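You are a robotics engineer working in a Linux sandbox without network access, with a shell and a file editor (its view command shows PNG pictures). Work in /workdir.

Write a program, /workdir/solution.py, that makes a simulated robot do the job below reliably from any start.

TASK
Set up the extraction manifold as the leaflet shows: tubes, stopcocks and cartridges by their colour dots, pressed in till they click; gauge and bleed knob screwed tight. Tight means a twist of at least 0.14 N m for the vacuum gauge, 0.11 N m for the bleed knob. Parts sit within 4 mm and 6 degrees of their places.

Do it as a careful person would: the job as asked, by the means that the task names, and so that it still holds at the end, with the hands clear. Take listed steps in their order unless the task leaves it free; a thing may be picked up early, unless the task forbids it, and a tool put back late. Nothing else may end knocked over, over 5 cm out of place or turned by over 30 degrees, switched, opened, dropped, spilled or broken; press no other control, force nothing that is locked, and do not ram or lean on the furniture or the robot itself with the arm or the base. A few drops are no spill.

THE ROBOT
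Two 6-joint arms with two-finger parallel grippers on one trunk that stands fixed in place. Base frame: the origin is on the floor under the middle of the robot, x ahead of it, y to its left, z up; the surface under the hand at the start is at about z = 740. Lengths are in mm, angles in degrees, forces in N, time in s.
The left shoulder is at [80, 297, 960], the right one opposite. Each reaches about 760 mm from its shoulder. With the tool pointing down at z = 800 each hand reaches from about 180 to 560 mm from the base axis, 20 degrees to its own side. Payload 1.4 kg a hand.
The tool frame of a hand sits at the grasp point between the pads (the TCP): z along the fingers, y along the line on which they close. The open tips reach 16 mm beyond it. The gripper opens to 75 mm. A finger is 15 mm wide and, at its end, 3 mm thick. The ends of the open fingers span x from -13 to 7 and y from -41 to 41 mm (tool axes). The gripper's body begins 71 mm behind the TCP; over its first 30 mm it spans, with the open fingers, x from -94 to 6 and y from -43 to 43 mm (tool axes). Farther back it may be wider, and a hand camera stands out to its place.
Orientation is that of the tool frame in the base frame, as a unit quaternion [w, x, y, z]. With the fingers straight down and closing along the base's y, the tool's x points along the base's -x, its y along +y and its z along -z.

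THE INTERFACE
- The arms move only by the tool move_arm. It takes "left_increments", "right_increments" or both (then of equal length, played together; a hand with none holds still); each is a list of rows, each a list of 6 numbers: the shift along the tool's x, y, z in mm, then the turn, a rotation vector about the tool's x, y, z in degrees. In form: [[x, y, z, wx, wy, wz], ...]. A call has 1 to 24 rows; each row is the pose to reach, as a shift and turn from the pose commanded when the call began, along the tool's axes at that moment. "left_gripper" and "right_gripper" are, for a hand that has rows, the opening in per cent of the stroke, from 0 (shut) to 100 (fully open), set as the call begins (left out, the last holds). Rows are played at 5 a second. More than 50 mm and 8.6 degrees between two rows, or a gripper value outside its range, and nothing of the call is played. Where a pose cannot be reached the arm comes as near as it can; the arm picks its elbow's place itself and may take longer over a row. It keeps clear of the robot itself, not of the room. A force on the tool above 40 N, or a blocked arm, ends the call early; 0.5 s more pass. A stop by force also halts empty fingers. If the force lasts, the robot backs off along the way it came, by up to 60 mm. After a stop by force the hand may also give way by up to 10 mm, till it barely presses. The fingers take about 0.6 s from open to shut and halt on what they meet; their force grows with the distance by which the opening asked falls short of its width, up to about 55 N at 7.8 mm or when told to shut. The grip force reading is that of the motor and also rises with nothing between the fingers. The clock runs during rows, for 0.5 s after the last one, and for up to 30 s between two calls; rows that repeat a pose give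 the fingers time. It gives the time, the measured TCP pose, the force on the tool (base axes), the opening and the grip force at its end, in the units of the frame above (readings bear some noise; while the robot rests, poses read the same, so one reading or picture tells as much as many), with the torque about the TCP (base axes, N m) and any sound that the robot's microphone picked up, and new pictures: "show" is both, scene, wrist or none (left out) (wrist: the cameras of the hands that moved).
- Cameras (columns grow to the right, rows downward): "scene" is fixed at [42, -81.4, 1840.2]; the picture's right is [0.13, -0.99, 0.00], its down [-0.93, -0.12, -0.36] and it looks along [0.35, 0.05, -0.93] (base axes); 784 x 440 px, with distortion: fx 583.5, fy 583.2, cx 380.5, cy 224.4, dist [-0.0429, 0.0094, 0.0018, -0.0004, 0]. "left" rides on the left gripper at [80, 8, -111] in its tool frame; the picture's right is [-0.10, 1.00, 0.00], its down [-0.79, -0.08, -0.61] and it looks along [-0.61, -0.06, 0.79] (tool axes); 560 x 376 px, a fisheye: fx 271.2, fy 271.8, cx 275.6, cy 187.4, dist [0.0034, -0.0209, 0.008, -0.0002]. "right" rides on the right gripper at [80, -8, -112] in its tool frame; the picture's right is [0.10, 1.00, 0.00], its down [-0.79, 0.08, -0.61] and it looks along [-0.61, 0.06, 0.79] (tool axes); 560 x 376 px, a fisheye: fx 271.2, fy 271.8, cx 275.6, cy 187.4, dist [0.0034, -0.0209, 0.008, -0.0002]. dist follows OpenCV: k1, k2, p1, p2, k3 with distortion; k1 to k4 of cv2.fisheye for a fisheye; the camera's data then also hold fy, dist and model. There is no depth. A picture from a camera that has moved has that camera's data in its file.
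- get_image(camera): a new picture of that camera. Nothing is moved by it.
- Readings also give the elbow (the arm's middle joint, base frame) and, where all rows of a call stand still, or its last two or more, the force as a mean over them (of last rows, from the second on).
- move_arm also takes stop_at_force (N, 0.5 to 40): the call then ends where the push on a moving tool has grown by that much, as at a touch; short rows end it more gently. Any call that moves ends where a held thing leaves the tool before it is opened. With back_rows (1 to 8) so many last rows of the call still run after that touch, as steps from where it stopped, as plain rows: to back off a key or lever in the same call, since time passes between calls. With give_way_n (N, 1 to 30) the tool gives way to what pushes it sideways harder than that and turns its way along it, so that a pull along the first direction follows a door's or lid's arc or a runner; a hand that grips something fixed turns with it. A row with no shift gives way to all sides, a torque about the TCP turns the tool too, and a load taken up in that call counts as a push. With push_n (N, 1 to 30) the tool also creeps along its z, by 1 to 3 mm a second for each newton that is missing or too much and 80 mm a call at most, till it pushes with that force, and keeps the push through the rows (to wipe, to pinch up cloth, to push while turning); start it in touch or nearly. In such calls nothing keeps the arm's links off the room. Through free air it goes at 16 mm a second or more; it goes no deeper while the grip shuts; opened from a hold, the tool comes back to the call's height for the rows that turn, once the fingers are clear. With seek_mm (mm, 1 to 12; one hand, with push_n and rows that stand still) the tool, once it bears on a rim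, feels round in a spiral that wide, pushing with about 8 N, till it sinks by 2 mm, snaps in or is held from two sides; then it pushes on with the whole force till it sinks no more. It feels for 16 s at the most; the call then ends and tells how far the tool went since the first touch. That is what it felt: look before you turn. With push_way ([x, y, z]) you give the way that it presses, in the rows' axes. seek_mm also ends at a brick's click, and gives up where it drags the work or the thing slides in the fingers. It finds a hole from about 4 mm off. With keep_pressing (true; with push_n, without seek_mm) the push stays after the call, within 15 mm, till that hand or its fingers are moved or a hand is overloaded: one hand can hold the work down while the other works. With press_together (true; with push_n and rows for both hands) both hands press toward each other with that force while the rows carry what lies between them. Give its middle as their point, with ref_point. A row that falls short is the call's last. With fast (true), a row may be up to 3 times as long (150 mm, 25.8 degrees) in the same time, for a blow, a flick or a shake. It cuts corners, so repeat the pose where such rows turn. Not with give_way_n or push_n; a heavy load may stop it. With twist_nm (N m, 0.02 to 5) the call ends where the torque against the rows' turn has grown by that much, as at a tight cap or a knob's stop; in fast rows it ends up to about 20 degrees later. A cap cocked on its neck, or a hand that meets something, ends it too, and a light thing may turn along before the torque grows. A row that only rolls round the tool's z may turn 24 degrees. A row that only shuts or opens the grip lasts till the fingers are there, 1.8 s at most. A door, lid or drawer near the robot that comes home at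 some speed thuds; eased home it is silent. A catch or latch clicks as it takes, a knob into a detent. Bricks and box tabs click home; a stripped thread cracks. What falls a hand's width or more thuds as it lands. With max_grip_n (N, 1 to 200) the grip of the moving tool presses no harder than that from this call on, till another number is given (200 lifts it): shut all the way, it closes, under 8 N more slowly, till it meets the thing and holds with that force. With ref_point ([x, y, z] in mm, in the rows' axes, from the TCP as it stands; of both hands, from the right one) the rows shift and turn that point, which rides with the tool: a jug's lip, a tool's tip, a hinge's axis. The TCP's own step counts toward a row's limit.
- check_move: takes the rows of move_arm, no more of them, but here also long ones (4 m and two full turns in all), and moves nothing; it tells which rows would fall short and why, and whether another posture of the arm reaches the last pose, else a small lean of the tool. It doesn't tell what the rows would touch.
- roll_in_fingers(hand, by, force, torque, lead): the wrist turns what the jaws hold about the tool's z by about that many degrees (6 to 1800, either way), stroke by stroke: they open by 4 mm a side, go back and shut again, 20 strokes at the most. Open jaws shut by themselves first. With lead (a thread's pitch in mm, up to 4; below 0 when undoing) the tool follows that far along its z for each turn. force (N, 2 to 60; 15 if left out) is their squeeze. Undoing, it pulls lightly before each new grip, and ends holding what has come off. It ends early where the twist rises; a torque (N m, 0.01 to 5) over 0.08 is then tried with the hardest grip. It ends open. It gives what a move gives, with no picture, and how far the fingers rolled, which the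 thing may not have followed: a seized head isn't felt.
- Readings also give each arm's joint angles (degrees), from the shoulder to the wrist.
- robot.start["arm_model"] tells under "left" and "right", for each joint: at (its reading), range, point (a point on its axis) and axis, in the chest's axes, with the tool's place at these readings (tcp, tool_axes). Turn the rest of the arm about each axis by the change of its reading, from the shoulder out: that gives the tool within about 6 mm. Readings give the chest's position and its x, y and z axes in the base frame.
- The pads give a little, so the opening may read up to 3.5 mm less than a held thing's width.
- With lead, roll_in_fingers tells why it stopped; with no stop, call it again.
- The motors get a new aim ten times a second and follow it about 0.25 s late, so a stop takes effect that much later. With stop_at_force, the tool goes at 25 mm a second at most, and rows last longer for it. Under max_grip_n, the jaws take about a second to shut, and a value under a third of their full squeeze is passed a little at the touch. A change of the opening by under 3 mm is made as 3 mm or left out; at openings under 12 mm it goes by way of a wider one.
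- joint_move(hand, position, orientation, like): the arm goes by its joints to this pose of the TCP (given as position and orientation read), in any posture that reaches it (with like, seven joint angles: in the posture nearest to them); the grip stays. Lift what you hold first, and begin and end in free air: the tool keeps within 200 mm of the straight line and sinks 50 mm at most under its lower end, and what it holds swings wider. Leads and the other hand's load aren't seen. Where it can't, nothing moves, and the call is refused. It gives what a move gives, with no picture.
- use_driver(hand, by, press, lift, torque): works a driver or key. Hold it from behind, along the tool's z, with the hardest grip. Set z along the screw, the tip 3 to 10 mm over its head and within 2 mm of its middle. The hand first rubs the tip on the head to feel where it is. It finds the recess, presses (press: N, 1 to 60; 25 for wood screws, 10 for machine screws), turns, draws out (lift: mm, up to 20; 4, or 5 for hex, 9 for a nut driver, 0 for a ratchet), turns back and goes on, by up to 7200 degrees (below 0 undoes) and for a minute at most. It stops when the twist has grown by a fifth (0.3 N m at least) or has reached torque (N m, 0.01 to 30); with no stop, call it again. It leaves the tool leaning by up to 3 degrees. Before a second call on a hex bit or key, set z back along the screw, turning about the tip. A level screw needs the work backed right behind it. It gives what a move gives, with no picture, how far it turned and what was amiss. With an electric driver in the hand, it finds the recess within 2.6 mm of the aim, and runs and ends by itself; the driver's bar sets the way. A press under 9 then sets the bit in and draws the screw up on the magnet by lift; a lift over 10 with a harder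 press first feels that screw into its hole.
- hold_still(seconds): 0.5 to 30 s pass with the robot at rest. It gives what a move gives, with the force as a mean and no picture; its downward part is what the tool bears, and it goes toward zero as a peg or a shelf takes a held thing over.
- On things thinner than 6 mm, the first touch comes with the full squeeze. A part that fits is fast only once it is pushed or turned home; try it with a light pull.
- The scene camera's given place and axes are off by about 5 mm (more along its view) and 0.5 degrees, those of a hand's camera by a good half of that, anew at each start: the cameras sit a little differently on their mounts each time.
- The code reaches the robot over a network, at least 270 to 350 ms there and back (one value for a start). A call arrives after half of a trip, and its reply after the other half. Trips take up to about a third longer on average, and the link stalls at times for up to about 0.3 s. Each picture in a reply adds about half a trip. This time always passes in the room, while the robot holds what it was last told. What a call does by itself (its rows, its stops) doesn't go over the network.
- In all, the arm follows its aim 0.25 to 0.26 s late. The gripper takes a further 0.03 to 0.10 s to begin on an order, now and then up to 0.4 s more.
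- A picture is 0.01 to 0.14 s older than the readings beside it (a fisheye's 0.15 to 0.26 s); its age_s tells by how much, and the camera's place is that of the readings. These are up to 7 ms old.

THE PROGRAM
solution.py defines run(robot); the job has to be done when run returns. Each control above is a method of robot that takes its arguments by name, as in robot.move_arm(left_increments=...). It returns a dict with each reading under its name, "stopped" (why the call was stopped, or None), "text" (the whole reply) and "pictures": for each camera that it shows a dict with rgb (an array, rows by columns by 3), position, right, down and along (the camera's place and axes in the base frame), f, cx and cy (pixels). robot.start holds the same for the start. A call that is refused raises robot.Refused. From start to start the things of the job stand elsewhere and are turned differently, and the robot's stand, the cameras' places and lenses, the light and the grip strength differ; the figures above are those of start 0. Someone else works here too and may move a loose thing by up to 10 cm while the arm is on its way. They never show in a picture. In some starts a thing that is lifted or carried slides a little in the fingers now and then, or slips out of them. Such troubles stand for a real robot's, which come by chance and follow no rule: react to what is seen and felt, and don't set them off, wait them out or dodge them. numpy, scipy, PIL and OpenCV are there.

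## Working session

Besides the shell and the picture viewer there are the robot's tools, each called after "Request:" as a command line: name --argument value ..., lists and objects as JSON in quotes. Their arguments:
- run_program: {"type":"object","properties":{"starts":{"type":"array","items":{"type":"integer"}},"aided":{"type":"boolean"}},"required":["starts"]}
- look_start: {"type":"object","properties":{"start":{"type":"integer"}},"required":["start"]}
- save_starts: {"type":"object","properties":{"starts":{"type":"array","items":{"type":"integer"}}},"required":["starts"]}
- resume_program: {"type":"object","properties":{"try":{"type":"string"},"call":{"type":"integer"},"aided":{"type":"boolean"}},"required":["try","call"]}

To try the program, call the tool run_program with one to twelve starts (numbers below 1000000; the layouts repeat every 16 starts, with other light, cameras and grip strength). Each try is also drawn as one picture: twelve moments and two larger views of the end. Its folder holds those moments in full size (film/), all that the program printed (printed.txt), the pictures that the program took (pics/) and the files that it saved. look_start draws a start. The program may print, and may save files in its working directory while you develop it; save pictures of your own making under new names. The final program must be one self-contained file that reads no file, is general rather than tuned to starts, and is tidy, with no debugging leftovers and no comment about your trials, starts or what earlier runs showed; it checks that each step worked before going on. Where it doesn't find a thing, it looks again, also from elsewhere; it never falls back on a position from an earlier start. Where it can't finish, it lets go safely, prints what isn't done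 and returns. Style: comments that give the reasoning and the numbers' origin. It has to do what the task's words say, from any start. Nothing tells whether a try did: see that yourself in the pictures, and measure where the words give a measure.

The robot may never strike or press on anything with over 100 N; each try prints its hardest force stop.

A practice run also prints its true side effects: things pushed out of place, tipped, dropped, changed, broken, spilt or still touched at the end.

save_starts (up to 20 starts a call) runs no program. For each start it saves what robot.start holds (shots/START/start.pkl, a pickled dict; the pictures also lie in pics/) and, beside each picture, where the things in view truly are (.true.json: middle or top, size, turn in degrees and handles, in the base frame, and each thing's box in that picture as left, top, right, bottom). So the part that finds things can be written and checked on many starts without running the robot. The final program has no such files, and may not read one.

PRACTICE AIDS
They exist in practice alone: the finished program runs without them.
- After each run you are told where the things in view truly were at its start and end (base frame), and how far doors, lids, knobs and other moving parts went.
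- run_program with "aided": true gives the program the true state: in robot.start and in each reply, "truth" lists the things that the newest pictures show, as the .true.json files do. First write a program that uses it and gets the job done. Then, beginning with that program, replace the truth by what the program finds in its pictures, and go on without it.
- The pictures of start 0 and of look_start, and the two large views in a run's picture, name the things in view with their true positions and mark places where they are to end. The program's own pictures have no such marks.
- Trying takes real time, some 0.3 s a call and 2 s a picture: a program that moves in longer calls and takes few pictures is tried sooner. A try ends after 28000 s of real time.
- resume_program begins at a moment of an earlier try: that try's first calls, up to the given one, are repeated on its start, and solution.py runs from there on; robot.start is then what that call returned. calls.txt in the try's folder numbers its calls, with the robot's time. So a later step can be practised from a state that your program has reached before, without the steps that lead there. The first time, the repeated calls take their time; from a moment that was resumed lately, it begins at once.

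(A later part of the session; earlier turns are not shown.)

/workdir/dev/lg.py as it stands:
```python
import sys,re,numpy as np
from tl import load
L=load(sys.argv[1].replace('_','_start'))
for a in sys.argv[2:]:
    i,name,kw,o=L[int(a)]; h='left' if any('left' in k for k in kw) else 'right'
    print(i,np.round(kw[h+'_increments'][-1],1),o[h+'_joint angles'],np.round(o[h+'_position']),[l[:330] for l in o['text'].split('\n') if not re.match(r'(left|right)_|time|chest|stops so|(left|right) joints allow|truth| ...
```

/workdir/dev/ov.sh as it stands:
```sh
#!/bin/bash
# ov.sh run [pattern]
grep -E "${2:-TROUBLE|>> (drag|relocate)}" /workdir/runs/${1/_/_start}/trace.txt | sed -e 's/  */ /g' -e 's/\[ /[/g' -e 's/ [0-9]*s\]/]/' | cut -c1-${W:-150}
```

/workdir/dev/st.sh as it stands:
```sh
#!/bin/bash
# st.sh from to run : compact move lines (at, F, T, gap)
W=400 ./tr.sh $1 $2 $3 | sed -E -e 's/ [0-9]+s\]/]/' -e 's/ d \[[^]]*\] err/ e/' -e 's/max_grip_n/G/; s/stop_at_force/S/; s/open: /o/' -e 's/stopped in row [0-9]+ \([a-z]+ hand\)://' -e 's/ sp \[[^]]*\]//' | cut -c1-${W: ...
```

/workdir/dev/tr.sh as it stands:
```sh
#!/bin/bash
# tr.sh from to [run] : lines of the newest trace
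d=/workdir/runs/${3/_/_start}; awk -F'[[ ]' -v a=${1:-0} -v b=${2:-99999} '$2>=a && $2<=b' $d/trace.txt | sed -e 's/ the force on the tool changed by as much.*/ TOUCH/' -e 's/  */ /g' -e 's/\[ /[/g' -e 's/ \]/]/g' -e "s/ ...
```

Request:
run_program --starts '[71,73,75,79,65,66,67,64,68,72,77,70]'

```text
start 71: the program ran to its end; ended at 1763 s after 820 calls; force stops 0; side effects: none; picture: runs/027_start71/film.png
truly, at the start (base frame, mm): manifold rack middle [265.0, -474.0, 794.0], turned 167.0 degrees; manifold lid middle [463.0, -386.0, 761.0], turned -85.0 degrees; red collection tube middle [376.0, 185.0, 794.0], turned -117.0 degrees; yellow collection tube middle [338.0, 110.0, 794.0], turned -117.0 degrees; green collection tube middle [414.0, 260.0, 794.0], turned -117.0 degrees; blue collection tube middle [357.0, 147.0, 794.0], turned -117.0 degrees; purple collection tube middle [395.0, 222.0, 794.0], turned -117.0 degrees; red stopcock middle [268.0, 192.0, 779.0], turned -117.0 degrees; red extraction cartridge middle [352.0, 244.0, 781.0], turned -117.0 degrees; yellow stopcock middle [325.0, 305.0, 779.0], turned -117.0 degrees; yellow extraction cartridge middle [314.0, 169.0, 781.0], turned -117.0 degrees; green stopcock middle [250.0, 155.0, 779.0], turned -117.0 degrees; green extraction cartridge middle [333.0, 206.0, 781.0], turned -117.0 degrees; blue stopcock middle [306.0, 267.0, 779.0], turned -117.0 degrees; blue extraction cartridge middle [295.0, 131.0, 781.0], turned -117.0 degrees; purple stopcock middle [287.0, 230.0, 779.0], turned -117.0 degrees
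truly, at the end (base frame, mm): manifold rack middle [416.0, -121.0, 804.0], turned -92.0 degrees; manifold lid middle [415.0, -119.0, 865.0], turned -92.0 degrees; red stopcock middle [415.0, -29.0, 896.0], turned -92.0 degrees; red extraction cartridge middle [419.0, -29.0, 942.0], turned -173.0 degrees; yellow stopcock middle [414.0, -65.0, 896.0], turned -91.0 degrees; yellow extraction cartridge middle [417.0, -65.0, 942.0], turned -98.0 degrees; green stopcock middle [412.0, -101.0, 896.0], turned -93.0 degrees; green extraction cartridge middle [416.0, -101.0, 942.0], turned -152.0 degrees; blue stopcock middle [411.0, -137.0, 896.0], turned -91.0 degrees; blue extraction cartridge middle [414.0, -137.0, 942.0], turned -117.0 degrees; purple stopcock middle [409.0, -173.0, 896.0], turned -93.0 degrees; purple extraction cartridge middle [413.0, -173.0, 942.0], turned -142.0 degrees; blanking stopper middle [411.0, -209.0, 891.0], turned -178.0 degrees; vacuum gauge middle [322.0, -84.0, 786.0], turned 124.0 degrees; bleed knob middle [320.0, -148.0, 780.0], turned 0.0 degrees; gauge holder middle [227.0, -298.0, 748.0], turned -92.0 degrees
calls 821 real 3117s cpu 61s troubles 0

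start 73: the program ran to its end; ended at 1470 s after 697 calls; force stops 0; side effects: none; picture: runs/027_start73/film.png
truly, at the start (base frame, mm): manifold rack middle [408.0, -457.0, 794.0], turned -163.0 degrees; manifold lid middle [651.0, -383.0, 761.0], turned -93.0 degrees; red collection tube middle [428.0, 171.0, 794.0], turned -94.0 degrees; yellow collection tube middle [422.0, 87.0, 794.0], turned -94.0 degrees; green collection tube middle [435.0, 255.0, 794.0], turned -94.0 degrees; blue collection tube middle [425.0, 129.0, 794.0], turned -94.0 degrees; purple collection tube middle [432.0, 213.0, 794.0], turned -94.0 degrees; red stopcock middle [326.0, 137.0, 779.0], turned -94.0 degrees; red extraction cartridge middle [384.0, 217.0, 781.0], turned -94.0 degrees; yellow stopcock middle [336.0, 262.0, 779.0], turned -94.0 degrees; yellow extraction cartridge middle [377.0, 133.0, 781.0], turned -94.0 degrees; green stopcock middle [323.0, 95.0, 779.0], turned -94.0 degrees; green extraction cartridge middle [381.0, 175.0, 781.0], turned -94.0 degrees; blue stopcock middle [333.0, 220.0, 779.0], turned -94.0 degrees; blue extraction cartridge middle [374.0, 91.0, 781.0], turned -94.0 degrees; purple stopcock middle [329.0, 178.0, 779.0], turned -94.0 degrees
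truly, at the end (base frame, mm): manifold rack middle [518.0, -106.0, 804.0], turned -83.0 degrees; manifold lid middle [519.0, -107.0, 865.0], turned -84.0 degrees; red collection tube middle [508.0, -17.0, 804.0], turned -60.0 degrees; red stopcock middle [506.0, -18.0, 896.0], turned -85.0 degrees; red extraction cartridge middle [510.0, -18.0, 942.0], turned -129.0 degrees; yellow stopcock middle [510.0, -54.0, 896.0], turned -83.0 degrees; yellow extraction cartridge middle [514.0, -53.0, 942.0], turned -111.0 degrees; green stopcock middle [513.0, -89.0, 896.0], turned -86.0 degrees; green extraction cartridge middle [517.0, -89.0, 942.0], turned -123.0 degrees; blue stopcock middle [517.0, -125.0, 896.0], turned -84.0 degrees; blue extraction cartridge middle [521.0, -125.0, 942.0], turned -127.0 degrees; purple stopcock middle [521.0, -161.0, 896.0], turned -86.0 degrees; purple extraction cartridge middle [524.0, -161.0, 943.0], turned 134.0 degrees; blanking stopper middle [528.0, -197.0, 891.0], turned -139.0 degrees; vacuum gauge middle [637.0, -141.0, 761.0], turned 61.0 degrees; bleed knob middle [429.0, -149.0, 780.0], turned 77.0 degrees
Not done: the gauge (no hand gets at the gauge).
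calls 698 real 2796s cpu 101s troubles 5

start 75: the program ran to its end; ended at 1765 s after 828 calls; force stops 0; side effects: none; picture: runs/027_start75/film.png
truly, at the start (base frame, mm): manifold rack middle [574.0, -339.0, 794.0], turned -90.0 degrees; manifold lid middle [704.0, -312.0, 761.0], turned 100.0 degrees; red collection tube middle [547.0, 266.0, 794.0], turned -96.0 degrees; yellow collection tube middle [538.0, 182.0, 794.0], turned -96.0 degrees; green collection tube middle [557.0, 349.0, 794.0], turned -96.0 degrees; blue collection tube middle [543.0, 224.0, 794.0], turned -96.0 degrees; purple collection tube middle [552.0, 307.0, 794.0], turned -96.0 degrees; red stopcock middle [444.0, 235.0, 779.0], turned -96.0 degrees; red extraction cartridge middle [504.0, 313.0, 781.0], turned -96.0 degrees; yellow stopcock middle [458.0, 360.0, 779.0], turned -96.0 degrees; yellow extraction cartridge middle [495.0, 229.0, 781.0], turned -96.0 degrees; green stopcock middle [439.0, 193.0, 779.0], turned -96.0 degrees; green extraction cartridge middle [500.0, 271.0, 781.0], turned -96.0 degrees; blue stopcock middle [453.0, 318.0, 779.0], turned -96.0 degrees; blue extraction cartridge middle [490.0, 187.0, 781.0], turned -96.0 degrees; purple stopcock middle [449.0, 277.0, 779.0], turned -96.0 degrees
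truly, at the end (base frame, mm): manifold rack middle [560.0, -20.0, 804.0], turned -85.0 degrees; manifold lid middle [560.0, -23.0, 865.0], turned -85.0 degrees; red stopcock middle [548.0, 66.0, 896.0], turned -83.0 degrees; red extraction cartridge middle [552.0, 67.0, 942.0], turned -127.0 degrees; yellow stopcock middle [552.0, 30.0, 896.0], turned -84.0 degrees; yellow extraction cartridge middle [555.0, 31.0, 942.0], turned -136.0 degrees; green stopcock middle [555.0, -6.0, 896.0], turned -84.0 degrees; green extraction cartridge middle [558.0, -5.0, 942.0], turned -135.0 degrees; blue stopcock middle [558.0, -41.0, 896.0], turned -84.0 degrees; blue extraction cartridge middle [561.0, -41.0, 942.0], turned -114.0 degrees; purple stopcock middle [561.0, -77.0, 896.0], turned -84.0 degrees; purple extraction cartridge middle [564.0, -77.0, 942.0], turned 123.0 degrees; blanking stopper middle [568.0, -113.0, 891.0], turned -129.0 degrees; vacuum gauge middle [463.0, 1.0, 786.0], turned -50.0 degrees; bleed knob middle [469.0, -62.0, 780.0], turned 58.0 degrees; gauge holder middle [395.0, -222.0, 748.0], turned -85.0 degrees
calls 829 real 3153s cpu 98s troubles 2

start 79: the program ran to its end; ended at 2585 s after 1062 calls; force stops 0; side effects: none; picture: runs/027_start79/film.png
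truly, at the start (base frame, mm): manifold rack middle [344.0, -433.0, 794.0], turned 95.0 degrees; manifold lid middle [516.0, -518.0, 761.0], turned 87.0 degrees; red collection tube middle [335.0, 123.0, 794.0], turned -122.0 degrees; yellow collection tube middle [290.0, 52.0, 794.0], turned -122.0 degrees; green collection tube middle [379.0, 194.0, 794.0], turned -122.0 degrees; blue collection tube middle [312.0, 87.0, 794.0], turned -122.0 degrees; purple collection tube middle [357.0, 159.0, 794.0], turned -122.0 degrees; red stopcock middle [228.0, 140.0, 779.0], turned -122.0 degrees; red extraction cartridge middle [316.0, 184.0, 781.0], turned -122.0 degrees; yellow stopcock middle [295.0, 247.0, 779.0], turned -122.0 degrees; yellow extraction cartridge middle [272.0, 113.0, 781.0], turned -122.0 degrees; green stopcock middle [206.0, 105.0, 779.0], turned -122.0 degrees; green extraction cartridge middle [294.0, 149.0, 781.0], turned -122.0 degrees; blue stopcock middle [273.0, 211.0, 779.0], turned -122.0 degrees; blue extraction cartridge middle [249.0, 78.0, 781.0], turned -122.0 degrees; purple stopcock middle [251.0, 176.0, 779.0], turned -122.0 degrees
truly, at the end (base frame, mm): manifold rack middle [344.0, -433.0, 794.0], turned 95.0 degrees; manifold lid middle [516.0, -518.0, 761.0], turned 87.0 degrees; red collection tube middle [335.0, 123.0, 794.0], turned -122.0 degrees; yellow collection tube middle [290.0, 52.0, 794.0], turned -122.0 degrees; green collection tube middle [379.0, 194.0, 794.0], turned -122.0 degrees; blue collection tube middle [312.0, 87.0, 794.0], turned -122.0 degrees; purple collection tube middle [357.0, 159.0, 794.0], turned -122.0 degrees; red stopcock middle [228.0, 140.0, 779.0], turned -122.0 degrees;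 red extraction cartridge middle [316.0, 184.0, 781.0], turned -122.0 degrees; yellow stopcock middle [295.0, 247.0, 779.0], turned -122.0 degrees; yellow extraction cartridge middle [272.0, 113.0, 781.0], turned -122.0 degrees; green stopcock middle [206.0, 105.0, 779.0], turned -122.0 degrees; green extraction cartridge middle [294.0, 149.0, 781.0], turned -122.0 degrees; blue extraction cartridge middle [249.0, 78.0, 781.0], turned -122.0 degrees; purple extraction cartridge middle [415.0, 364.0, 749.0], turned -36.0 degrees; blanking stopper middle [186.0, 68.0, 775.0], turned -122.0 degrees
cut off by the harness
calls 1063 real 3390s cpu 122s troubles 15

start 65: the program ran to its end; ended at 1884 s after 901 calls; force stops 0; side effects: none; picture: runs/027_start65/film.png
truly, at the start (base frame, mm): manifold rack middle [404.0, -276.0, 794.0], turned 4.0 degrees; manifold lid middle [564.0, -378.0, 761.0], turned -172.0 degrees; red collection tube middle [377.0, 203.0, 794.0], turned -95.0 degrees; yellow collection tube middle [369.0, 119.0, 794.0], turned -95.0 degrees; green collection tube middle [385.0, 286.0, 794.0], turned -95.0 degrees; blue collection tube middle [373.0, 161.0, 794.0], turned -95.0 degrees; purple collection tube middle [381.0, 245.0, 794.0], turned -95.0 degrees; red stopcock middle [275.0, 170.0, 779.0], turned -95.0 degrees; red extraction cartridge middle [334.0, 249.0, 781.0], turned -95.0 degrees; yellow stopcock middle [287.0, 296.0, 779.0], turned -95.0 degrees; yellow extraction cartridge middle [326.0, 166.0, 781.0], turned -95.0 degrees; green stopcock middle [271.0, 129.0, 779.0], turned -95.0 degrees; green extraction cartridge middle [330.0, 207.0, 781.0], turned -95.0 degrees; blue stopcock middle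 [283.0, 254.0, 779.0], turned -95.0 degrees; blue extraction cartridge middle [322.0, 124.0, 781.0], turned -95.0 degrees; purple stopcock middle [279.0, 212.0, 779.0], turned -95.0 degrees
truly, at the end (base frame, mm): manifold rack middle [403.0, -88.0, 804.0], turned -86.0 degrees; manifold lid middle [404.0, -89.0, 865.0], turned -87.0 degrees; red collection tube middle [397.0, 2.0, 804.0], turned -161.0 degrees; red stopcock middle [396.0, 1.0, 896.0], turned -86.0 degrees; red extraction cartridge middle [399.0, 0.0, 942.0], turned -156.0 degrees; yellow stopcock middle [398.0, -35.0, 896.0], turned -86.0 degrees; yellow extraction cartridge middle [401.0, -35.0, 942.0], turned -140.0 degrees; green stopcock middle [400.0, -71.0, 896.0], turned -88.0 degrees; green extraction cartridge middle [403.0, -71.0, 942.0], turned -145.0 degrees; blue extraction cartridge middle [405.0, -107.0, 942.0], turned -70.0 degrees; purple extraction cartridge middle [407.0, -143.0, 942.0], turned 108.0 degrees; vacuum gauge middle [309.0, -63.0, 786.0], turned -159.0 degrees; bleed knob middle [312.0, -127.0, 780.0], turned 95.0 degrees; gauge holder middle [238.0, -285.0, 748.0], turned -86.0 degrees; impinger bottle middle [389.0, -892.0, 788.0], turned -86.0 degrees; impinger head middle [504.0, -889.0, 812.0], turned 4.0 degrees
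calls 902 real 3373s cpu 81s troubles 2

start 66: the program ran to its end; ended at 1540 s after 755 calls; force stops 0; side effects: none; picture: runs/027_start66/film.png
truly, at the start (base frame, mm): manifold rack middle [392.0, -434.0, 794.0], turned -84.0 degrees; manifold lid middle [640.0, -442.0, 761.0], turned 157.0 degrees; red collection tube middle [532.0, 219.0, 794.0], turned -70.0 degrees; yellow collection tube middle [561.0, 140.0, 794.0], turned -70.0 degrees; green collection tube middle [504.0, 298.0, 794.0], turned -70.0 degrees; blue collection tube middle [547.0, 180.0, 794.0], turned -70.0 degrees; purple collection tube middle [518.0, 259.0, 794.0], turned -70.0 degrees; red stopcock middle [453.0, 146.0, 779.0], turned -70.0 degrees; red extraction cartridge middle [473.0, 242.0, 781.0], turned -70.0 degrees; yellow stopcock middle [411.0, 264.0, 779.0], turned -70.0 degrees; yellow extraction cartridge middle [502.0, 163.0, 781.0], turned -70.0 degrees; green stopcock middle [468.0, 106.0, 779.0], turned -70.0 degrees; green extraction cartridge middle [487.0, 203.0, 781.0], turned -70.0 degrees; blue stopcock middle [425.0, 225.0, 779.0], turned -70.0 degrees; blue extraction cartridge middle [516.0, 124.0, 781.0], turned -70.0 degrees; purple stopcock middle [439.0, 185.0, 779.0], turned -70.0 degrees
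truly, at the end (base frame, mm): manifold rack middle [468.0, -108.0, 804.0], turned -98.0 degrees; manifold lid middle [466.0, -109.0, 865.0], turned -98.0 degrees; red collection tube middle [482.0, -19.0, 804.0], turned -54.0 degrees; red stopcock middle [475.0, -19.0, 896.0], turned -97.0 degrees; red extraction cartridge middle [478.0, -20.0, 942.0], turned -119.0 degrees; yellow stopcock middle [470.0, -55.0, 896.0], turned -96.0 degrees; yellow extraction cartridge middle [473.0, -55.0, 942.0], turned -114.0 degrees; green stopcock middle [465.0, -90.0, 896.0], turned -99.0 degrees; green extraction cartridge middle [468.0, -91.0, 942.0], turned -149.0 degrees; blue stopcock middle [460.0, -126.0, 896.0], turned -96.0 degrees; blue extraction cartridge middle [463.0, -127.0, 942.0], turned -144.0 degrees; purple stopcock middle [455.0, -162.0, 896.0], turned -99.0 degrees; purple extraction cartridge middle [459.0, -162.0, 942.0], turned 141.0 degrees; blanking stopper middle [454.0, -198.0, 891.0], turned -47.0 degrees; vacuum gauge middle [379.0, -64.0, 786.0], turned 125.0 degrees; bleed knob middle [370.0, -127.0, 780.0], turned 172.0 degrees
calls 756 real 2911s cpu 67s troubles 0

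start 67: the program ran to its end; ended at 1912 s after 931 calls; force stops 0; side effects: none; picture: runs/027_start67/film.png
truly, at the start (base frame, mm): manifold rack middle [409.0, -432.0, 794.0], turned 2.0 degrees; manifold lid middle [599.0, -384.0, 761.0], turned -95.0 degrees; red collection tube middle [586.0, 179.0, 794.0], turned -107.0 degrees; yellow collection tube middle [562.0, 99.0, 794.0], turned -107.0 degrees; green collection tube middle [611.0, 259.0, 794.0], turned -107.0 degrees; blue collection tube middle [574.0, 139.0, 794.0], turned -107.0 degrees; purple collection tube middle [598.0, 219.0, 794.0], turned -107.0 degrees; red stopcock middle [479.0, 168.0, 779.0], turned -107.0 degrees; red extraction cartridge middle [553.0, 233.0, 781.0], turned -107.0 degrees; yellow stopcock middle [516.0, 289.0, 779.0], turned -107.0 degrees; yellow extraction cartridge middle [528.0, 153.0, 781.0], turned -107.0 degrees; green stopcock middle [467.0, 128.0, 779.0], turned -107.0 degrees; green extraction cartridge middle [540.0, 193.0, 781.0], turned -107.0 degrees; blue stopcock middle [504.0, 248.0, 779.0], turned -107.0 degrees; blue extraction cartridge middle [516.0, 113.0, 781.0], turned -107.0 degrees; purple stopcock middle [491.0, 208.0, 779.0], turned -107.0 degrees
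truly, at the end (base frame, mm): manifold rack middle [532.0, -111.0, 804.0], turned -90.0 degrees; manifold lid middle [530.0, -110.0, 865.0], turned -90.0 degrees; red stopcock middle [526.0, -20.0, 896.0], turned -89.0 degrees; red extraction cartridge middle [530.0, -21.0, 942.0], turned -155.0 degrees; yellow stopcock middle [527.0, -56.0, 896.0], turned -89.0 degrees; yellow extraction cartridge middle [530.0, -56.0, 942.0], turned -135.0 degrees; green stopcock middle [527.0, -92.0, 896.0], turned -88.0 degrees; green extraction cartridge middle [530.0, -92.0, 942.0], turned -136.0 degrees; blue stopcock middle [527.0, -128.0, 896.0], turned -90.0 degrees; blue extraction cartridge middle [530.0, -128.0, 942.0], turned -146.0 degrees; purple stopcock middle [527.0, -164.0, 896.0], turned -89.0 degrees; purple extraction cartridge middle [530.0, -164.0, 942.0], turned 66.0 degrees; blanking stopper middle [531.0, -200.0, 891.0], turned -134.0 degrees; vacuum gauge middle [437.0, -79.0, 786.0], turned -55.0 degrees; bleed knob middle [437.0, -143.0, 780.0], turned -135.0 degrees; gauge holder middle [351.0, -296.0, 748.0], turned -90.0 degrees
calls 932 real 3573s cpu 140s troubles 4

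start 64: the program ran to its end; ended at 1689 s after 768 calls; force stops 0; side effects: none; picture: runs/027_start64/film.png
truly, at the start (base frame, mm): manifold rack middle [443.0, -416.0, 794.0], turned -66.0 degrees; manifold lid middle [598.0, -369.0, 761.0], turned -98.0 degrees; red collection tube middle [439.0, 209.0, 794.0], turned -87.0 degrees; yellow collection tube middle [444.0, 125.0, 794.0], turned -87.0 degrees; green collection tube middle [434.0, 293.0, 794.0], turned -87.0 degrees; blue collection tube middle [441.0, 167.0, 794.0], turned -87.0 degrees; purple collection tube middle [436.0, 251.0, 794.0], turned -87.0 degrees; red stopcock middle [342.0, 161.0, 779.0], turned -87.0 degrees; red extraction cartridge middle [388.0, 248.0, 781.0], turned -87.0 degrees; yellow stopcock middle [335.0, 287.0, 779.0], turned -87.0 degrees; yellow extraction cartridge middle [393.0, 164.0, 781.0], turned -87.0 degrees; green stopcock middle [345.0, 119.0, 779.0], turned -87.0 degrees; green extraction cartridge middle [391.0, 206.0, 781.0], turned -87.0 degrees; blue stopcock middle [337.0, 245.0, 779.0], turned -87.0 degrees; blue extraction cartridge middle [396.0, 123.0, 781.0], turned -87.0 degrees; purple stopcock middle [340.0, 203.0, 779.0], turned -87.0 degrees
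truly, at the end (base frame, mm): manifold rack middle [472.0, -85.0, 804.0], turned -85.0 degrees; manifold lid middle [471.0, -86.0, 865.0], turned -85.0 degrees; red collection tube middle [464.0, 5.0, 804.0], turned -155.0 degrees; red stopcock middle [459.0, 3.0, 896.0], turned -84.0 degrees; red extraction cartridge middle [463.0, 2.0, 942.0], turned -135.0 degrees; yellow stopcock middle [463.0, -33.0, 896.0], turned -83.0 degrees; yellow extraction cartridge middle [466.0, -33.0, 942.0], turned -121.0 degrees; green stopcock middle [466.0, -68.0, 896.0], turned -85.0 degrees; green extraction cartridge middle [469.0, -68.0, 942.0], turned -141.0 degrees; blue stopcock middle [469.0, -104.0, 896.0], turned -84.0 degrees; blue extraction cartridge middle [473.0, -104.0, 942.0], turned -135.0 degrees; purple stopcock middle [473.0, -140.0, 896.0], turned -85.0 degrees; purple extraction cartridge middle [476.0, -140.0, 942.0], turned 159.0 degrees; blanking stopper middle [479.0, -176.0, 891.0], turned -125.0 degrees; vacuum gauge middle [375.0, -62.0, 786.0], turned -134.0 degrees; bleed knob middle [381.0, -126.0, 780.0], turned -16.0 degrees
calls 769 real 3034s cpu 95s troubles 2

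start 68: the program ran to its end; ended at 1625 s after 798 calls; force stops 0; side effects: none; picture: runs/027_start68/film.png
truly, at the start (base frame, mm): manifold rack middle [405.0, -302.0, 794.0], turned -91.0 degrees; manifold lid middle [579.0, -323.0, 761.0], turned 62.0 degrees; red collection tube middle [465.0, 335.0, 794.0], turned -81.0 degrees; yellow collection tube middle [478.0, 252.0, 794.0], turned -81.0 degrees; green collection tube middle [452.0, 418.0, 794.0], turned -81.0 degrees; blue collection tube middle [471.0, 294.0, 794.0], turned -81.0 degrees; purple collection tube middle [458.0, 377.0, 794.0], turned -81.0 degrees; red stopcock middle [373.0, 279.0, 779.0], turned -81.0 degrees; red extraction cartridge middle [411.0, 369.0, 781.0], turned -81.0 degrees; yellow stopcock middle [354.0, 403.0, 779.0], turned -81.0 degrees; yellow extraction cartridge middle [424.0, 286.0, 781.0], turned -81.0 degrees; green stopcock middle [380.0, 237.0, 779.0], turned -81.0 degrees; green extraction cartridge middle [417.0, 328.0, 781.0], turned -81.0 degrees; blue stopcock middle [360.0, 362.0, 779.0], turned -81.0 degrees; blue extraction cartridge middle [430.0, 245.0, 781.0], turned -81.0 degrees; purple stopcock middle [367.0, 320.0, 779.0], turned -81.0 degrees
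truly, at the end (base frame, mm): manifold rack middle [508.0, 8.0, 804.0], turned -91.0 degrees; manifold lid middle [507.0, 6.0, 865.0], turned -91.0 degrees; red stopcock middle [505.0, 96.0, 896.0], turned -90.0 degrees; red extraction cartridge middle [509.0, 95.0, 942.0], turned -146.0 degrees; yellow stopcock middle [504.0, 60.0, 896.0], turned -91.0 degrees; yellow extraction cartridge middle [508.0, 60.0, 942.0], turned -146.0 degrees; green stopcock middle [504.0, 24.0, 896.0], turned -91.0 degrees; green extraction cartridge middle [507.0, 24.0, 942.0], turned -151.0 degrees; blue stopcock middle [503.0, -12.0, 896.0], turned -92.0 degrees; blue extraction cartridge middle [506.0, -12.0, 942.0], turned -147.0 degrees; purple stopcock middle [503.0, -48.0, 896.0], turned -90.0 degrees; purple extraction cartridge middle [506.0, -48.0, 943.0], turned 122.0 degrees; blanking stopper middle [505.0, -84.0, 891.0], turned -118.0 degrees; vacuum gauge middle [413.0, 40.0, 786.0], turned 154.0 degrees; bleed knob middle [412.0, -24.0, 780.0], turned -153.0 degrees; impinger bottle middle [427.0, -793.0, 788.0], turned -91.0 degrees
calls 799 real 2954s cpu 78s troubles 0

start 72: the program ran to its end; ended at 1737 s after 822 calls; force stops 0; side effects: none; picture: runs/027_start72/film.png
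truly, at the start (base frame, mm): manifold rack middle [543.0, -366.0, 794.0], turned 174.0 degrees; manifold lid middle [561.0, -587.0, 761.0], turned 163.0 degrees; red collection tube middle [562.0, 151.0, 794.0], turned -90.0 degrees; yellow collection tube middle [562.0, 67.0, 794.0], turned -90.0 degrees; green collection tube middle [563.0, 235.0, 794.0], turned -90.0 degrees; blue collection tube middle [562.0, 109.0, 794.0], turned -90.0 degrees; purple collection tube middle [563.0, 193.0, 794.0], turned -90.0 degrees; red stopcock middle [463.0, 110.0, 779.0], turned -90.0 degrees; red extraction cartridge middle [515.0, 194.0, 781.0], turned -90.0 degrees; yellow stopcock middle [464.0, 236.0, 779.0], turned -90.0 degrees; yellow extraction cartridge middle [514.0, 110.0, 781.0], turned -90.0 degrees; green stopcock middle [462.0, 68.0, 779.0], turned -90.0 degrees; green extraction cartridge middle [514.0, 152.0, 781.0], turned -90.0 degrees; blue stopcock middle [463.0, 194.0, 779.0], turned -90.0 degrees; blue extraction cartridge middle [514.0, 68.0, 781.0], turned -90.0 degrees; purple stopcock middle [463.0, 152.0, 779.0], turned -90.0 degrees
truly, at the end (base frame, mm): manifold rack middle [539.0, -175.0, 804.0], turned -94.0 degrees; manifold lid middle [539.0, -177.0, 865.0], turned -94.0 degrees; red stopcock middle [542.0, -87.0, 896.0], turned -95.0 degrees; red extraction cartridge middle [545.0, -88.0, 942.0], turned -119.0 degrees; yellow stopcock middle [539.0, -123.0, 896.0], turned -96.0 degrees; yellow extraction cartridge middle [543.0, -123.0, 942.0], turned -114.0 degrees; green stopcock middle [537.0, -159.0, 896.0], turned -93.0 degrees; green extraction cartridge middle [540.0, -159.0, 942.0], turned -123.0 degrees; blue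 stopcock middle [534.0, -195.0, 896.0], turned -95.0 degrees; blue extraction cartridge middle [538.0, -195.0, 942.0], turned -154.0 degrees; purple stopcock middle [532.0, -231.0, 896.0], turned -94.0 degrees; purple extraction cartridge middle [535.0, -231.0, 942.0], turned 52.0 degrees; blanking stopper middle [532.0, -267.0, 891.0], turned -123.0 degrees; vacuum gauge middle [447.0, -137.0, 786.0], turned -92.0 degrees; bleed knob middle [443.0, -201.0, 780.0], turned 160.0 degrees; gauge holder middle [330.0, -280.0, 748.0], turned -99.0 degrees
calls 823 real 3081s cpu 78s troubles 1

start 77: the program ran to its end; ended at 2348 s after 1134 calls; force stops 0; side effects: none; picture: runs/027_start77/film.png
truly, at the start (base frame, mm): manifold rack middle [407.0, -270.0, 794.0], turned -80.0 degrees; manifold lid middle [566.0, -225.0, 761.0], turned -110.0 degrees; red collection tube middle [461.0, 364.0, 794.0], turned -88.0 degrees; yellow collection tube middle [464.0, 280.0, 794.0], turned -88.0 degrees; green collection tube middle [457.0, 448.0, 794.0], turned -88.0 degrees; blue collection tube middle [462.0, 322.0, 794.0], turned -88.0 degrees; purple collection tube middle [459.0, 406.0, 794.0], turned -88.0 degrees; red stopcock middle [363.0, 318.0, 779.0], turned -88.0 degrees; red extraction cartridge middle [411.0, 404.0, 781.0], turned -88.0 degrees; yellow stopcock middle [358.0, 444.0, 779.0], turned -88.0 degrees; yellow extraction cartridge middle [414.0, 320.0, 781.0], turned -88.0 degrees; green stopcock middle [365.0, 276.0, 779.0], turned -88.0 degrees; green extraction cartridge middle [413.0, 362.0, 781.0], turned -88.0 degrees; blue stopcock middle [360.0, 402.0, 779.0], turned -88.0 degrees; blue extraction cartridge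 middle [416.0, 278.0, 781.0], turned -88.0 degrees; purple stopcock middle [361.0, 360.0, 779.0], turned -88.0 degrees
truly, at the end (base frame, mm): manifold rack middle [459.0, 73.0, 804.0], turned -83.0 degrees; manifold lid middle [458.0, 71.0, 865.0], turned -84.0 degrees; red collection tube middle [448.0, 162.0, 804.0], turned 176.0 degrees; red stopcock middle [445.0, 160.0, 896.0], turned -83.0 degrees; red extraction cartridge middle [449.0, 160.0, 942.0], turned -145.0 degrees; yellow stopcock middle [449.0, 124.0, 896.0], turned -86.0 degrees; yellow extraction cartridge middle [453.0, 124.0, 942.0], turned -135.0 degrees; green stopcock middle [334.0, -345.0, 751.0], turned -108.0 degrees; green extraction cartridge middle [413.0, 362.0, 781.0], turned -87.0 degrees; blue stopcock middle [457.0, 53.0, 896.0], turned -82.0 degrees; blue extraction cartridge middle [460.0, 53.0, 942.0], turned -145.0 degrees; purple stopcock middle [461.0, 17.0, 896.0], turned -82.0 degrees; purple extraction cartridge middle [464.0, 17.0, 942.0], turned 10.0 degrees; blanking stopper middle [468.0, -18.0, 891.0], turned -140.0 degrees; vacuum gauge middle [363.0, 94.0, 786.0], turned -158.0 degrees; bleed knob middle [369.0, 30.0, 780.0], turned -161.0 degrees
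Not done: the green cartridge (the green cartridge has no stopcock to go on).
Not done: the green stopcock (gave up on the green stopcock: it takes too many stops).
calls 1135 real 3752s cpu 145s troubles 10

start 70: the program ran to its end; ended at 1658 s after 784 calls; force stops 0; side effects: none; picture: runs/027_start70/film.png
truly, at the start (base frame, mm): manifold rack middle [433.0, -443.0, 794.0], turned -96.0 degrees; manifold lid middle [640.0, -531.0, 761.0], turned -144.0 degrees; red collection tube middle [506.0, 160.0, 794.0], turned -77.0 degrees; yellow collection tube middle [525.0, 78.0, 794.0], turned -77.0 degrees; green collection tube middle [487.0, 242.0, 794.0], turned -77.0 degrees; blue collection tube middle [516.0, 119.0, 794.0], turned -77.0 degrees; purple collection tube middle [497.0, 201.0, 794.0], turned -77.0 degrees; red stopcock middle [419.0, 97.0, 779.0], turned -77.0 degrees; red extraction cartridge middle [450.0, 190.0, 781.0], turned -77.0 degrees; yellow stopcock middle [391.0, 219.0, 779.0], turned -77.0 degrees; yellow extraction cartridge middle [469.0, 108.0, 781.0], turned -77.0 degrees; green stopcock middle [428.0, 56.0, 779.0], turned -77.0 degrees; green extraction cartridge middle [459.0, 149.0, 781.0], turned -77.0 degrees; blue stopcock middle [400.0, 178.0, 779.0], turned -77.0 degrees; blue extraction cartridge middle [478.0, 67.0, 781.0], turned -77.0 degrees; purple stopcock middle [409.0, 138.0, 779.0], turned -77.0 degrees
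truly, at the end (base frame, mm): manifold rack middle [484.0, -173.0, 804.0], turned -93.0 degrees; manifold lid middle [482.0, -173.0, 865.0], turned -92.0 degrees; red collection tube middle [489.0, -83.0, 804.0], turned -38.0 degrees; red stopcock middle [483.0, -83.0, 896.0], turned -95.0 degrees; red extraction cartridge middle [487.0, -84.0, 942.0], turned -110.0 degrees; yellow stopcock middle [481.0, -119.0, 896.0], turned -93.0 degrees; yellow extraction cartridge middle [485.0, -119.0, 942.0], turned -98.0 degrees; green stopcock middle [480.0, -155.0, 896.0], turned -93.0 degrees; green extraction cartridge middle [483.0, -155.0, 942.0], turned -138.0 degrees; blue stopcock middle [478.0, -191.0, 896.0], turned -93.0 degrees; blue extraction cartridge middle [482.0, -191.0, 942.0], turned -133.0 degrees; purple stopcock middle [477.0, -227.0, 896.0], turned -94.0 degrees; purple extraction cartridge middle [480.0, -227.0, 943.0], turned 61.0 degrees; blanking stopper middle [478.0, -263.0, 891.0], turned -118.0 degrees; vacuum gauge middle [391.0, -137.0, 786.0], turned 147.0 degrees; bleed knob middle [388.0, -201.0, 780.0], turned 25.0 degrees
calls 785 real 3043s cpu 108s troubles 1
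```

```bash
cd /workdir/dev; for s in 79 73 77 75 65 67 64 72 70; do echo == $s; ./ov.sh 027_$s; done
```

```text
== 79
[179] TROUBLE the left arm falls short
[181] >> relocate knob
[247] TROUBLE the knob is not to be seen
[247] >> relocate knob
[314] TROUBLE the knob is not to be seen
[314] >> relocate knob
[381] TROUBLE the knob is not to be seen
[381] >> relocate knob
[448] TROUBLE the knob is not to be seen
[448] >> relocate knob
[524] TROUBLE the knob is not to be seen
[524] >> relocate knob
[593] TROUBLE the knob is not to be seen
[593] >> relocate knob
[660] TROUBLE the knob is not to be seen
[660] >> relocate knob
[727] TROUBLE the knob is not to be seen
[727] >> relocate knob
[794] TROUBLE the knob is not to be seen
[794] TROUBLE gave up on the knob: the knob is not to be seen
[794] >> relocate knob
[861] TROUBLE the knob is not to be seen
[861] >> relocate knob
[928] TROUBLE the knob is not to be seen
[928] >> relocate knob
[995] TROUBLE the knob is not to be seen
[995] >> relocate knob
[1062] TROUBLE the knob is not to be seen
== 73
[70] TROUBLE the gauge slipped out
[70] >> relocate gauge
[81] TROUBLE no hand gets at the gauge
[149] TROUBLE no hand gets at the gauge
[149] TROUBLE no hand gets at the gauge
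[160] TROUBLE the rack slipped out
[160] >> relocate rack
[308] >> drag lid@bench[645.4 -389.1 738.9]
[321] >> relocate lid
== 77
[328] >> relocate purple cartridge
[331] TROUBLE the purple cartridge was not seen where it had been
[470] TROUBLE the green stopcock slipped out
[470] >> relocate green stopcock
[541] TROUBLE the green stopcock is not quite where it seemed
[559] >> relocate green stopcock
[572] >> relocate green stopcock
[588] >> relocate green stopcock
[601] >> relocate green stopcock
[616] >> relocate green stopcock
[632] >> relocate green stopcock
[647] >> relocate green stopcock
[660] TROUBLE gave up on the green stopcock: the green stopcock is not quite where it seemed
[721] >> relocate green stopcock
[727] >> relocate green stopcock
[731] TROUBLE the green stopcock was not seen where it had been
[742] >> relocate green stopcock
[755] >> relocate green stopcock
[770] >> relocate green stopcock
[794] >> relocate green stopcock
[809] >> relocate green stopcock
[824] >> relocate green stopcock
[837] >> relocate green stopcock
[850] >> relocate green stopcock
[866] TROUBLE gave up on the green stopcock: the green stopcock was not seen where it had been
[866] >> relocate green stopcock
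[879] >> relocate green stopcock
[894] >> relocate green stopcock
[909] >> relocate green stopcock
[924] >> relocate green stopcock
[940] >> relocate green stopcock
[955] >> relocate green stopcock
[970] >> relocate green stopcock
[983] >> relocate green stopcock
[998] >> relocate green stopcock
[1012] TROUBLE gave up on the green stopcock: it takes too many stops
[1071] TROUBLE the green cartridge has no stopcock to go on
[1130] TROUBLE the green cartridge has no stopcock to go on
[1130] TROUBLE the green cartridge has no stopcock to go on
== 75
[83] TROUBLE the gauge slipped out
[83] >> relocate gauge
[422] >> drag lid@bench[707.7 -312.8 739.1]
[428] >> relocate lid
[431] TROUBLE the lid was not seen where it had been
[431] >> drag lid@bench[707.9 -312.8 739.8]
[442] >> relocate lid
== 65
[59] >> relocate gauge
[61] TROUBLE the gauge was not seen where it had been
[86] TROUBLE the gauge is not quite where it seemed
== 67
[64] >> relocate gauge
[74] TROUBLE the gauge was not seen where it had been
[82] >> relocate gauge
[90] TROUBLE the gauge was not seen where it had been
[93] >> relocate gauge
[102] TROUBLE the gauge was not seen where it had been
[120] >> relocate gauge
[127] TROUBLE the gauge is not quite where it seemed
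[472] >> drag lid@bench[593.1 -366.3 738.9]
[482] >> relocate lid
== 64
[65] >> relocate gauge
[70] TROUBLE the gauge was not seen where it had been
[79] >> relocate gauge
[90] TROUBLE the gauge was not seen where it had been
[403] >> drag lid@bench[599.5 -373.3 739.3]
[414] >> relocate lid
== 72
[299] >> relocate tray
[305] TROUBLE the tray was not seen where it had been
== 70
[383] >> relocate purple cartridge
[386] TROUBLE the purple cartridge was not seen where it had been
[407] >> drag lid@bench[632.5 -537.1 739.5]
[419] >> relocate lid
```

```bash
cd /workdir/dev; W=220 ./ov.sh 027_79 ">>|found|CHECK" | head -30; W=200 ./st.sh 150 186 027_79 | head -90; python lg.py 027_79 179 | cut -c1-900
```

```text
[46] found rack in 4 131 1.0 [335.2 -426.4 740. ] [-0. -0. 1.] 96.6
[46] found tank in 6 152 1.0 [397.9 -177.8 740. ] [0. -0. 1.] -92.2
[46] found tray in 8 180 0.85 [287.4 132.5 740. ] [0. 0. 1.] -122.1
[46] found lid in 12 184 0.93 [521.4 -516.1 739.9] [0. -0. 1.] 86.9
[46] found leaflet in 20 70 0.97 [554.8 -85.7 739.8] [0. 0. 1.] -105.2
[46] >> inspect stand [211.5 -356.4] missed 0
[48] found stand in 48 78 1.0 [211.9 -356.1 740. ] [-0. -0. 1.] -92.3
[52] >> inspect gauge [220.9 -67.8] missed 0
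[54] found gauge in 54 60 0.87 [221.2 -67.4 740. ] [0. 0. 1.] -0.0
[54] >> inspect knob [230.3 -234.9] missed 0
[56] found knob in 56 47 1.0 [230.6 -234.7 740. ] [0. -0. 1.] 0.0
[56] >> inspect purple cartridge [425. 367.4] missed 0
[60] found purple cartridge in 60 54 0.98 [449.1 347.9 747.3] [-0.8 0.6 0. ] 144.8
[60] CHECKPOINT fit_valve gauge
[60] >> inspect lid [523.5 -515.9] missed 2
[63] found lid in 63 176 0.88 [523.4 -515.9 739.9] [0. -0. 1.] 87.1
[63] >> seize gauge@bench[221.8 -66.4 740. ] right lean0 tilt0 h30
[73] >> put gauge@tank[-32. -93.3 27.5]
[84] >> release off [-0.1 -0. -0.3] tilt 0.2
[87] CHECKPOINT screw gauge
[87] >> screw gauge
[172] CHECKPOINT fit_valve knob
[172] >> seize knob@bench[230.8 -234.7 740. ] left lean35 tilt0 h22
[179] >> seize knob@bench[230.8 -234.7 740. ] left lean40 tilt0 h22
[181] >> relocate knob
[181] >> inspect knob [230.6 -234.8] missed 0
[247] >> relocate knob
[247] >> inspect knob [230.9 -234.8] missed 0
[314] >> relocate knob
[314] >> inspect knob [230.6 -234.9] missed 0
[150] r 6 e [-0.1 0.6 -0.5] 0.3 at [307.3 -142.3 798.8] F [0.5 1.5 -0.9] T [-2 -2 -1] gap 47.8 {o48.0}
[151] r 6 e [-0.1 0.3 -0.4] 0.6 at [306.9 -141.3 798.9] F [1.2 1.4 -2.2] T [-6 5 6] gap 41.0 {G: 24, o0.0}
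[152] r 6 e [-0.2 0. 0.1] 0.3 at [307.2 -142.9 799.3] F [0.5 1.5 -0.1] T [1 -1 -3] gap 48.0 {o48.0}
[153] r 6 e [0.2 -0.7 0.2] 0.5 at [307.2 -142.2 799.3] F [-2.2 0.1 0.2] T [-4 -25 6] gap 41.2 {G: 24, o0.0}
[154] r 6 e [-0.6 -0.1 0.1] 0.2 at [306.8 -143. 799.1] F [0.8 0.8 -1.2] T [-2 1 -3] gap 48.2 {o48.0}
[155] r 6 e [-0.2 -0.7 -0.1] 0.2 at [306.7 -142.2 798.9] F [-1.1 -2.4 0.9] T [18 -12 5] gap 40.8 {G: 24, o0.0}
[156] r 6 e [-0.6 -1. 0.1] 0.2 at [306.8 -143.9 799.1] F [0.7 2.2 -0.5] T [2 0 0] gap 47.8 {o48.0}
[157] r 6 e [0.3 -0.3 0.1] 0.5 at [307.3 -141.7 799.] F [-2.2 -3.3 0.3] T [27 -39 3] gap 41.0 {G: 24, o0.0}
[158] r 6 e [1.4 0.1 0.4] 0.2 at [308.8 -142.8 799.3] F [1.4 1.2 -0.7] T [1 1 -1] gap 48.1 {o48.0}
[159] r 6 e [0.1 -1.1 0.3] 0.6 at [307.4 -143.2 799.1] F [-1.6 -2.5 -4.] T [1 -17 3] gap 41.2 {G: 24, o0.0}
[160] r 6 e [0.7 -0.3 -0.6] 0.2 at [308.1 -143.2 798.1] F [0.9 0.2 -0.7] T [-1 2 1] gap 48.2 {o48.0}
[161] r 6 e [-0.3 0.2 -0.4] 0.5 at [306.8 -141.6 798.3] F [1.8 -0.1 0.] T [2 30 3] gap 40.8 {G: 24, o0.0}
[162] r 6 e [0.2 0.3 0.5] 0.3 at [307.6 -142.6 799.2] F [-0.4 -0.3 0.2] T [0 3 -3] gap 47.8 {o48.0}
[163] r 6 e [-0. -0.2 0.] 0.3 at [306.9 -141.7 798.6] F [-1. -1.8 2.] T [17 -14 3] gap 41.0 {G: 24, o0.0}
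[164] r 6 e [-0.5 -0.1 0.1] 0.3 at [306.9 -143. 798.6] F [0.4 1.4 -0.5] T [-2 1 -4] gap 48.1 {o48.0}
[165] r 6 e [-0.6 -0.1 -0.] 0.5 at [306.3 -141.6 798.4] F [-0.8 -0.8 0.2] T [-2 0 7] gap 41.0 {G: 24, o0.0}
[166] r 6 e [-0.8 0.3 0.2] 0.3 at [306.6 -142.5 798.6] F [-0.8 -1.4 0.7] T [1 1 -4] gap 48.1 {o48.0}
[167] r 6 e [0.1 -0.5 0.3] 1.1 at [307. -142. 798.6] F [-1.5 1.3 1.2] T [-1 -1 20] gap 40.9 {G: 24, o0.0}
[168] r 6 e [0.5 -0.1 -2.] 0.3 at [307.9 -143. 796.3] F [-0.1 0.2 0.1] T [2 -6 -2] gap 47.9 {o48.0}
[169] r 6 e [0.3 0.2 -1.] 3.6 at [307.3 -141.3 797.2] F [-1.4 -1.7 -4.] T [9 4 47] gap 41.3 {G: 24, o0.0}
[170] r 6 e [0.4 1.2 -0.1] 0.2 at [307.8 -141.7 798.1] F [1.5 0.6 -0.1] T [-4 4 0] gap 48.2 {o48.0}
[171] r 5 e [-0.7 -2.2 0.2] 0.3 at [307.2 -143.9 837.7] F [-0.4 -0.6 -0.8] T [1 0 1] gap 48.2 
[172] look r d [0.4 -0. 0.2 -0. 0. 0.1] tank:79/94 tray:346/76 stand:78/100
[172] CHECKPOINT fit_valve knob
[172] >> seize knob@bench[230.8 -234.7 740.] left lean35 tilt0 h22
[173] r 5 e [2. -1.6 -0.4] 0.2 at [309.5 -145.2 907.5] F [-0.3 -0.7 -1.] T [1 -4 -7] gap 48.2 
[174] r 23 e [0.7 -0.3 0.6] 0.4 at [356.2 -391.3 944.6] F [-2. 0.9 -0.7] T [1 -3 3] gap 48.2 
[175] r 19 e [1.7 -0.7 -0.6] 0.5 at [277.7 -558.1 976.1] F [0.2 0.7 -0.6] T [1 -4 3] gap 48.2 
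[176] l 23 e [-2.8 1. 2.4] 0.4 at [498. 258.7 965.5] F [-2.1 0.6 -0.4] T [2 2 1] gap 75.0 
[177] l 23 e [-1.1 1.2 0.3] 0.2 at [239.4 -223.8 919.9] F [-0.9 3.7 0.1] T [1 -4 -2] gap 75.0 
[178] l 3 e [-1.1 0.7 -0.2] 0.2 at [229.7 -229.3 918.3] F [0.8 -0.3 -0.3] T [1 3 4] gap 75.0 
[179] TROUBLE the left arm falls short
[179] >> seize knob@bench[230.8 -234.7 740.] left lean40 tilt0 h22
[180] l 4 e [0.9 1.1 -3.4] 0.5 at [231.7 -228.4 794.7] F [0.3 -0.8 0.1] T [4 -1 4] gap 42.0 {o42.0}
[181] look l d [-0.3 -0.7 0.9 0.4 0.2 -0.1] lid:20/100 tank:23/74 stand:59/98 leaflet:10/67
[181] >> relocate knob
[181] >> inspect knob [230.6 -234.8] missed 0
[182] l 10 e [0.4 0.8 -1.8] 0.4 at [230.9 -228.2 972.2] F [0.5 -1.5 0.3] T [-3 2 2] gap 42.0 
[183] l 8 e [0.8 -0.7 1.2] 0.3 at [215.9 -186.6 902.1] F [0.7 -0.4 0.9] T [2 -1 -6] gap 75.0 {o75.0}
[184] look l d [0. -0.2 -0.2 -0. -0.1 0.] tank:116/98 rack:52/78 stand:78/100 leaflet:26/72
[185] l 23 e [-0.8 1.3 1.8] 0.3 at [481.6 186.8 955.1] F [-2. 1.1 -0.7] T [-3 -1 0] gap 75.0 
[186] l 23 e [-0.3 -0.5 1.] 0.1 at [278.6 555.5 977.7] F [-0.4 0.7 -0.5] T [3 -1 2] gap 75.0 
179 [66.9  0.8 99.7  0.1  0.   0.1] [70.7, 50.7, 0.0, 71.8, 24.3, 77.1, -17.5] [ 222. -236.  824.] ["left hand out of reach, approached as far as the arm can: row 6 (row 6: the arm would meet the robot's body; short by 13.0 mm and 0.0 degrees)"]
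```

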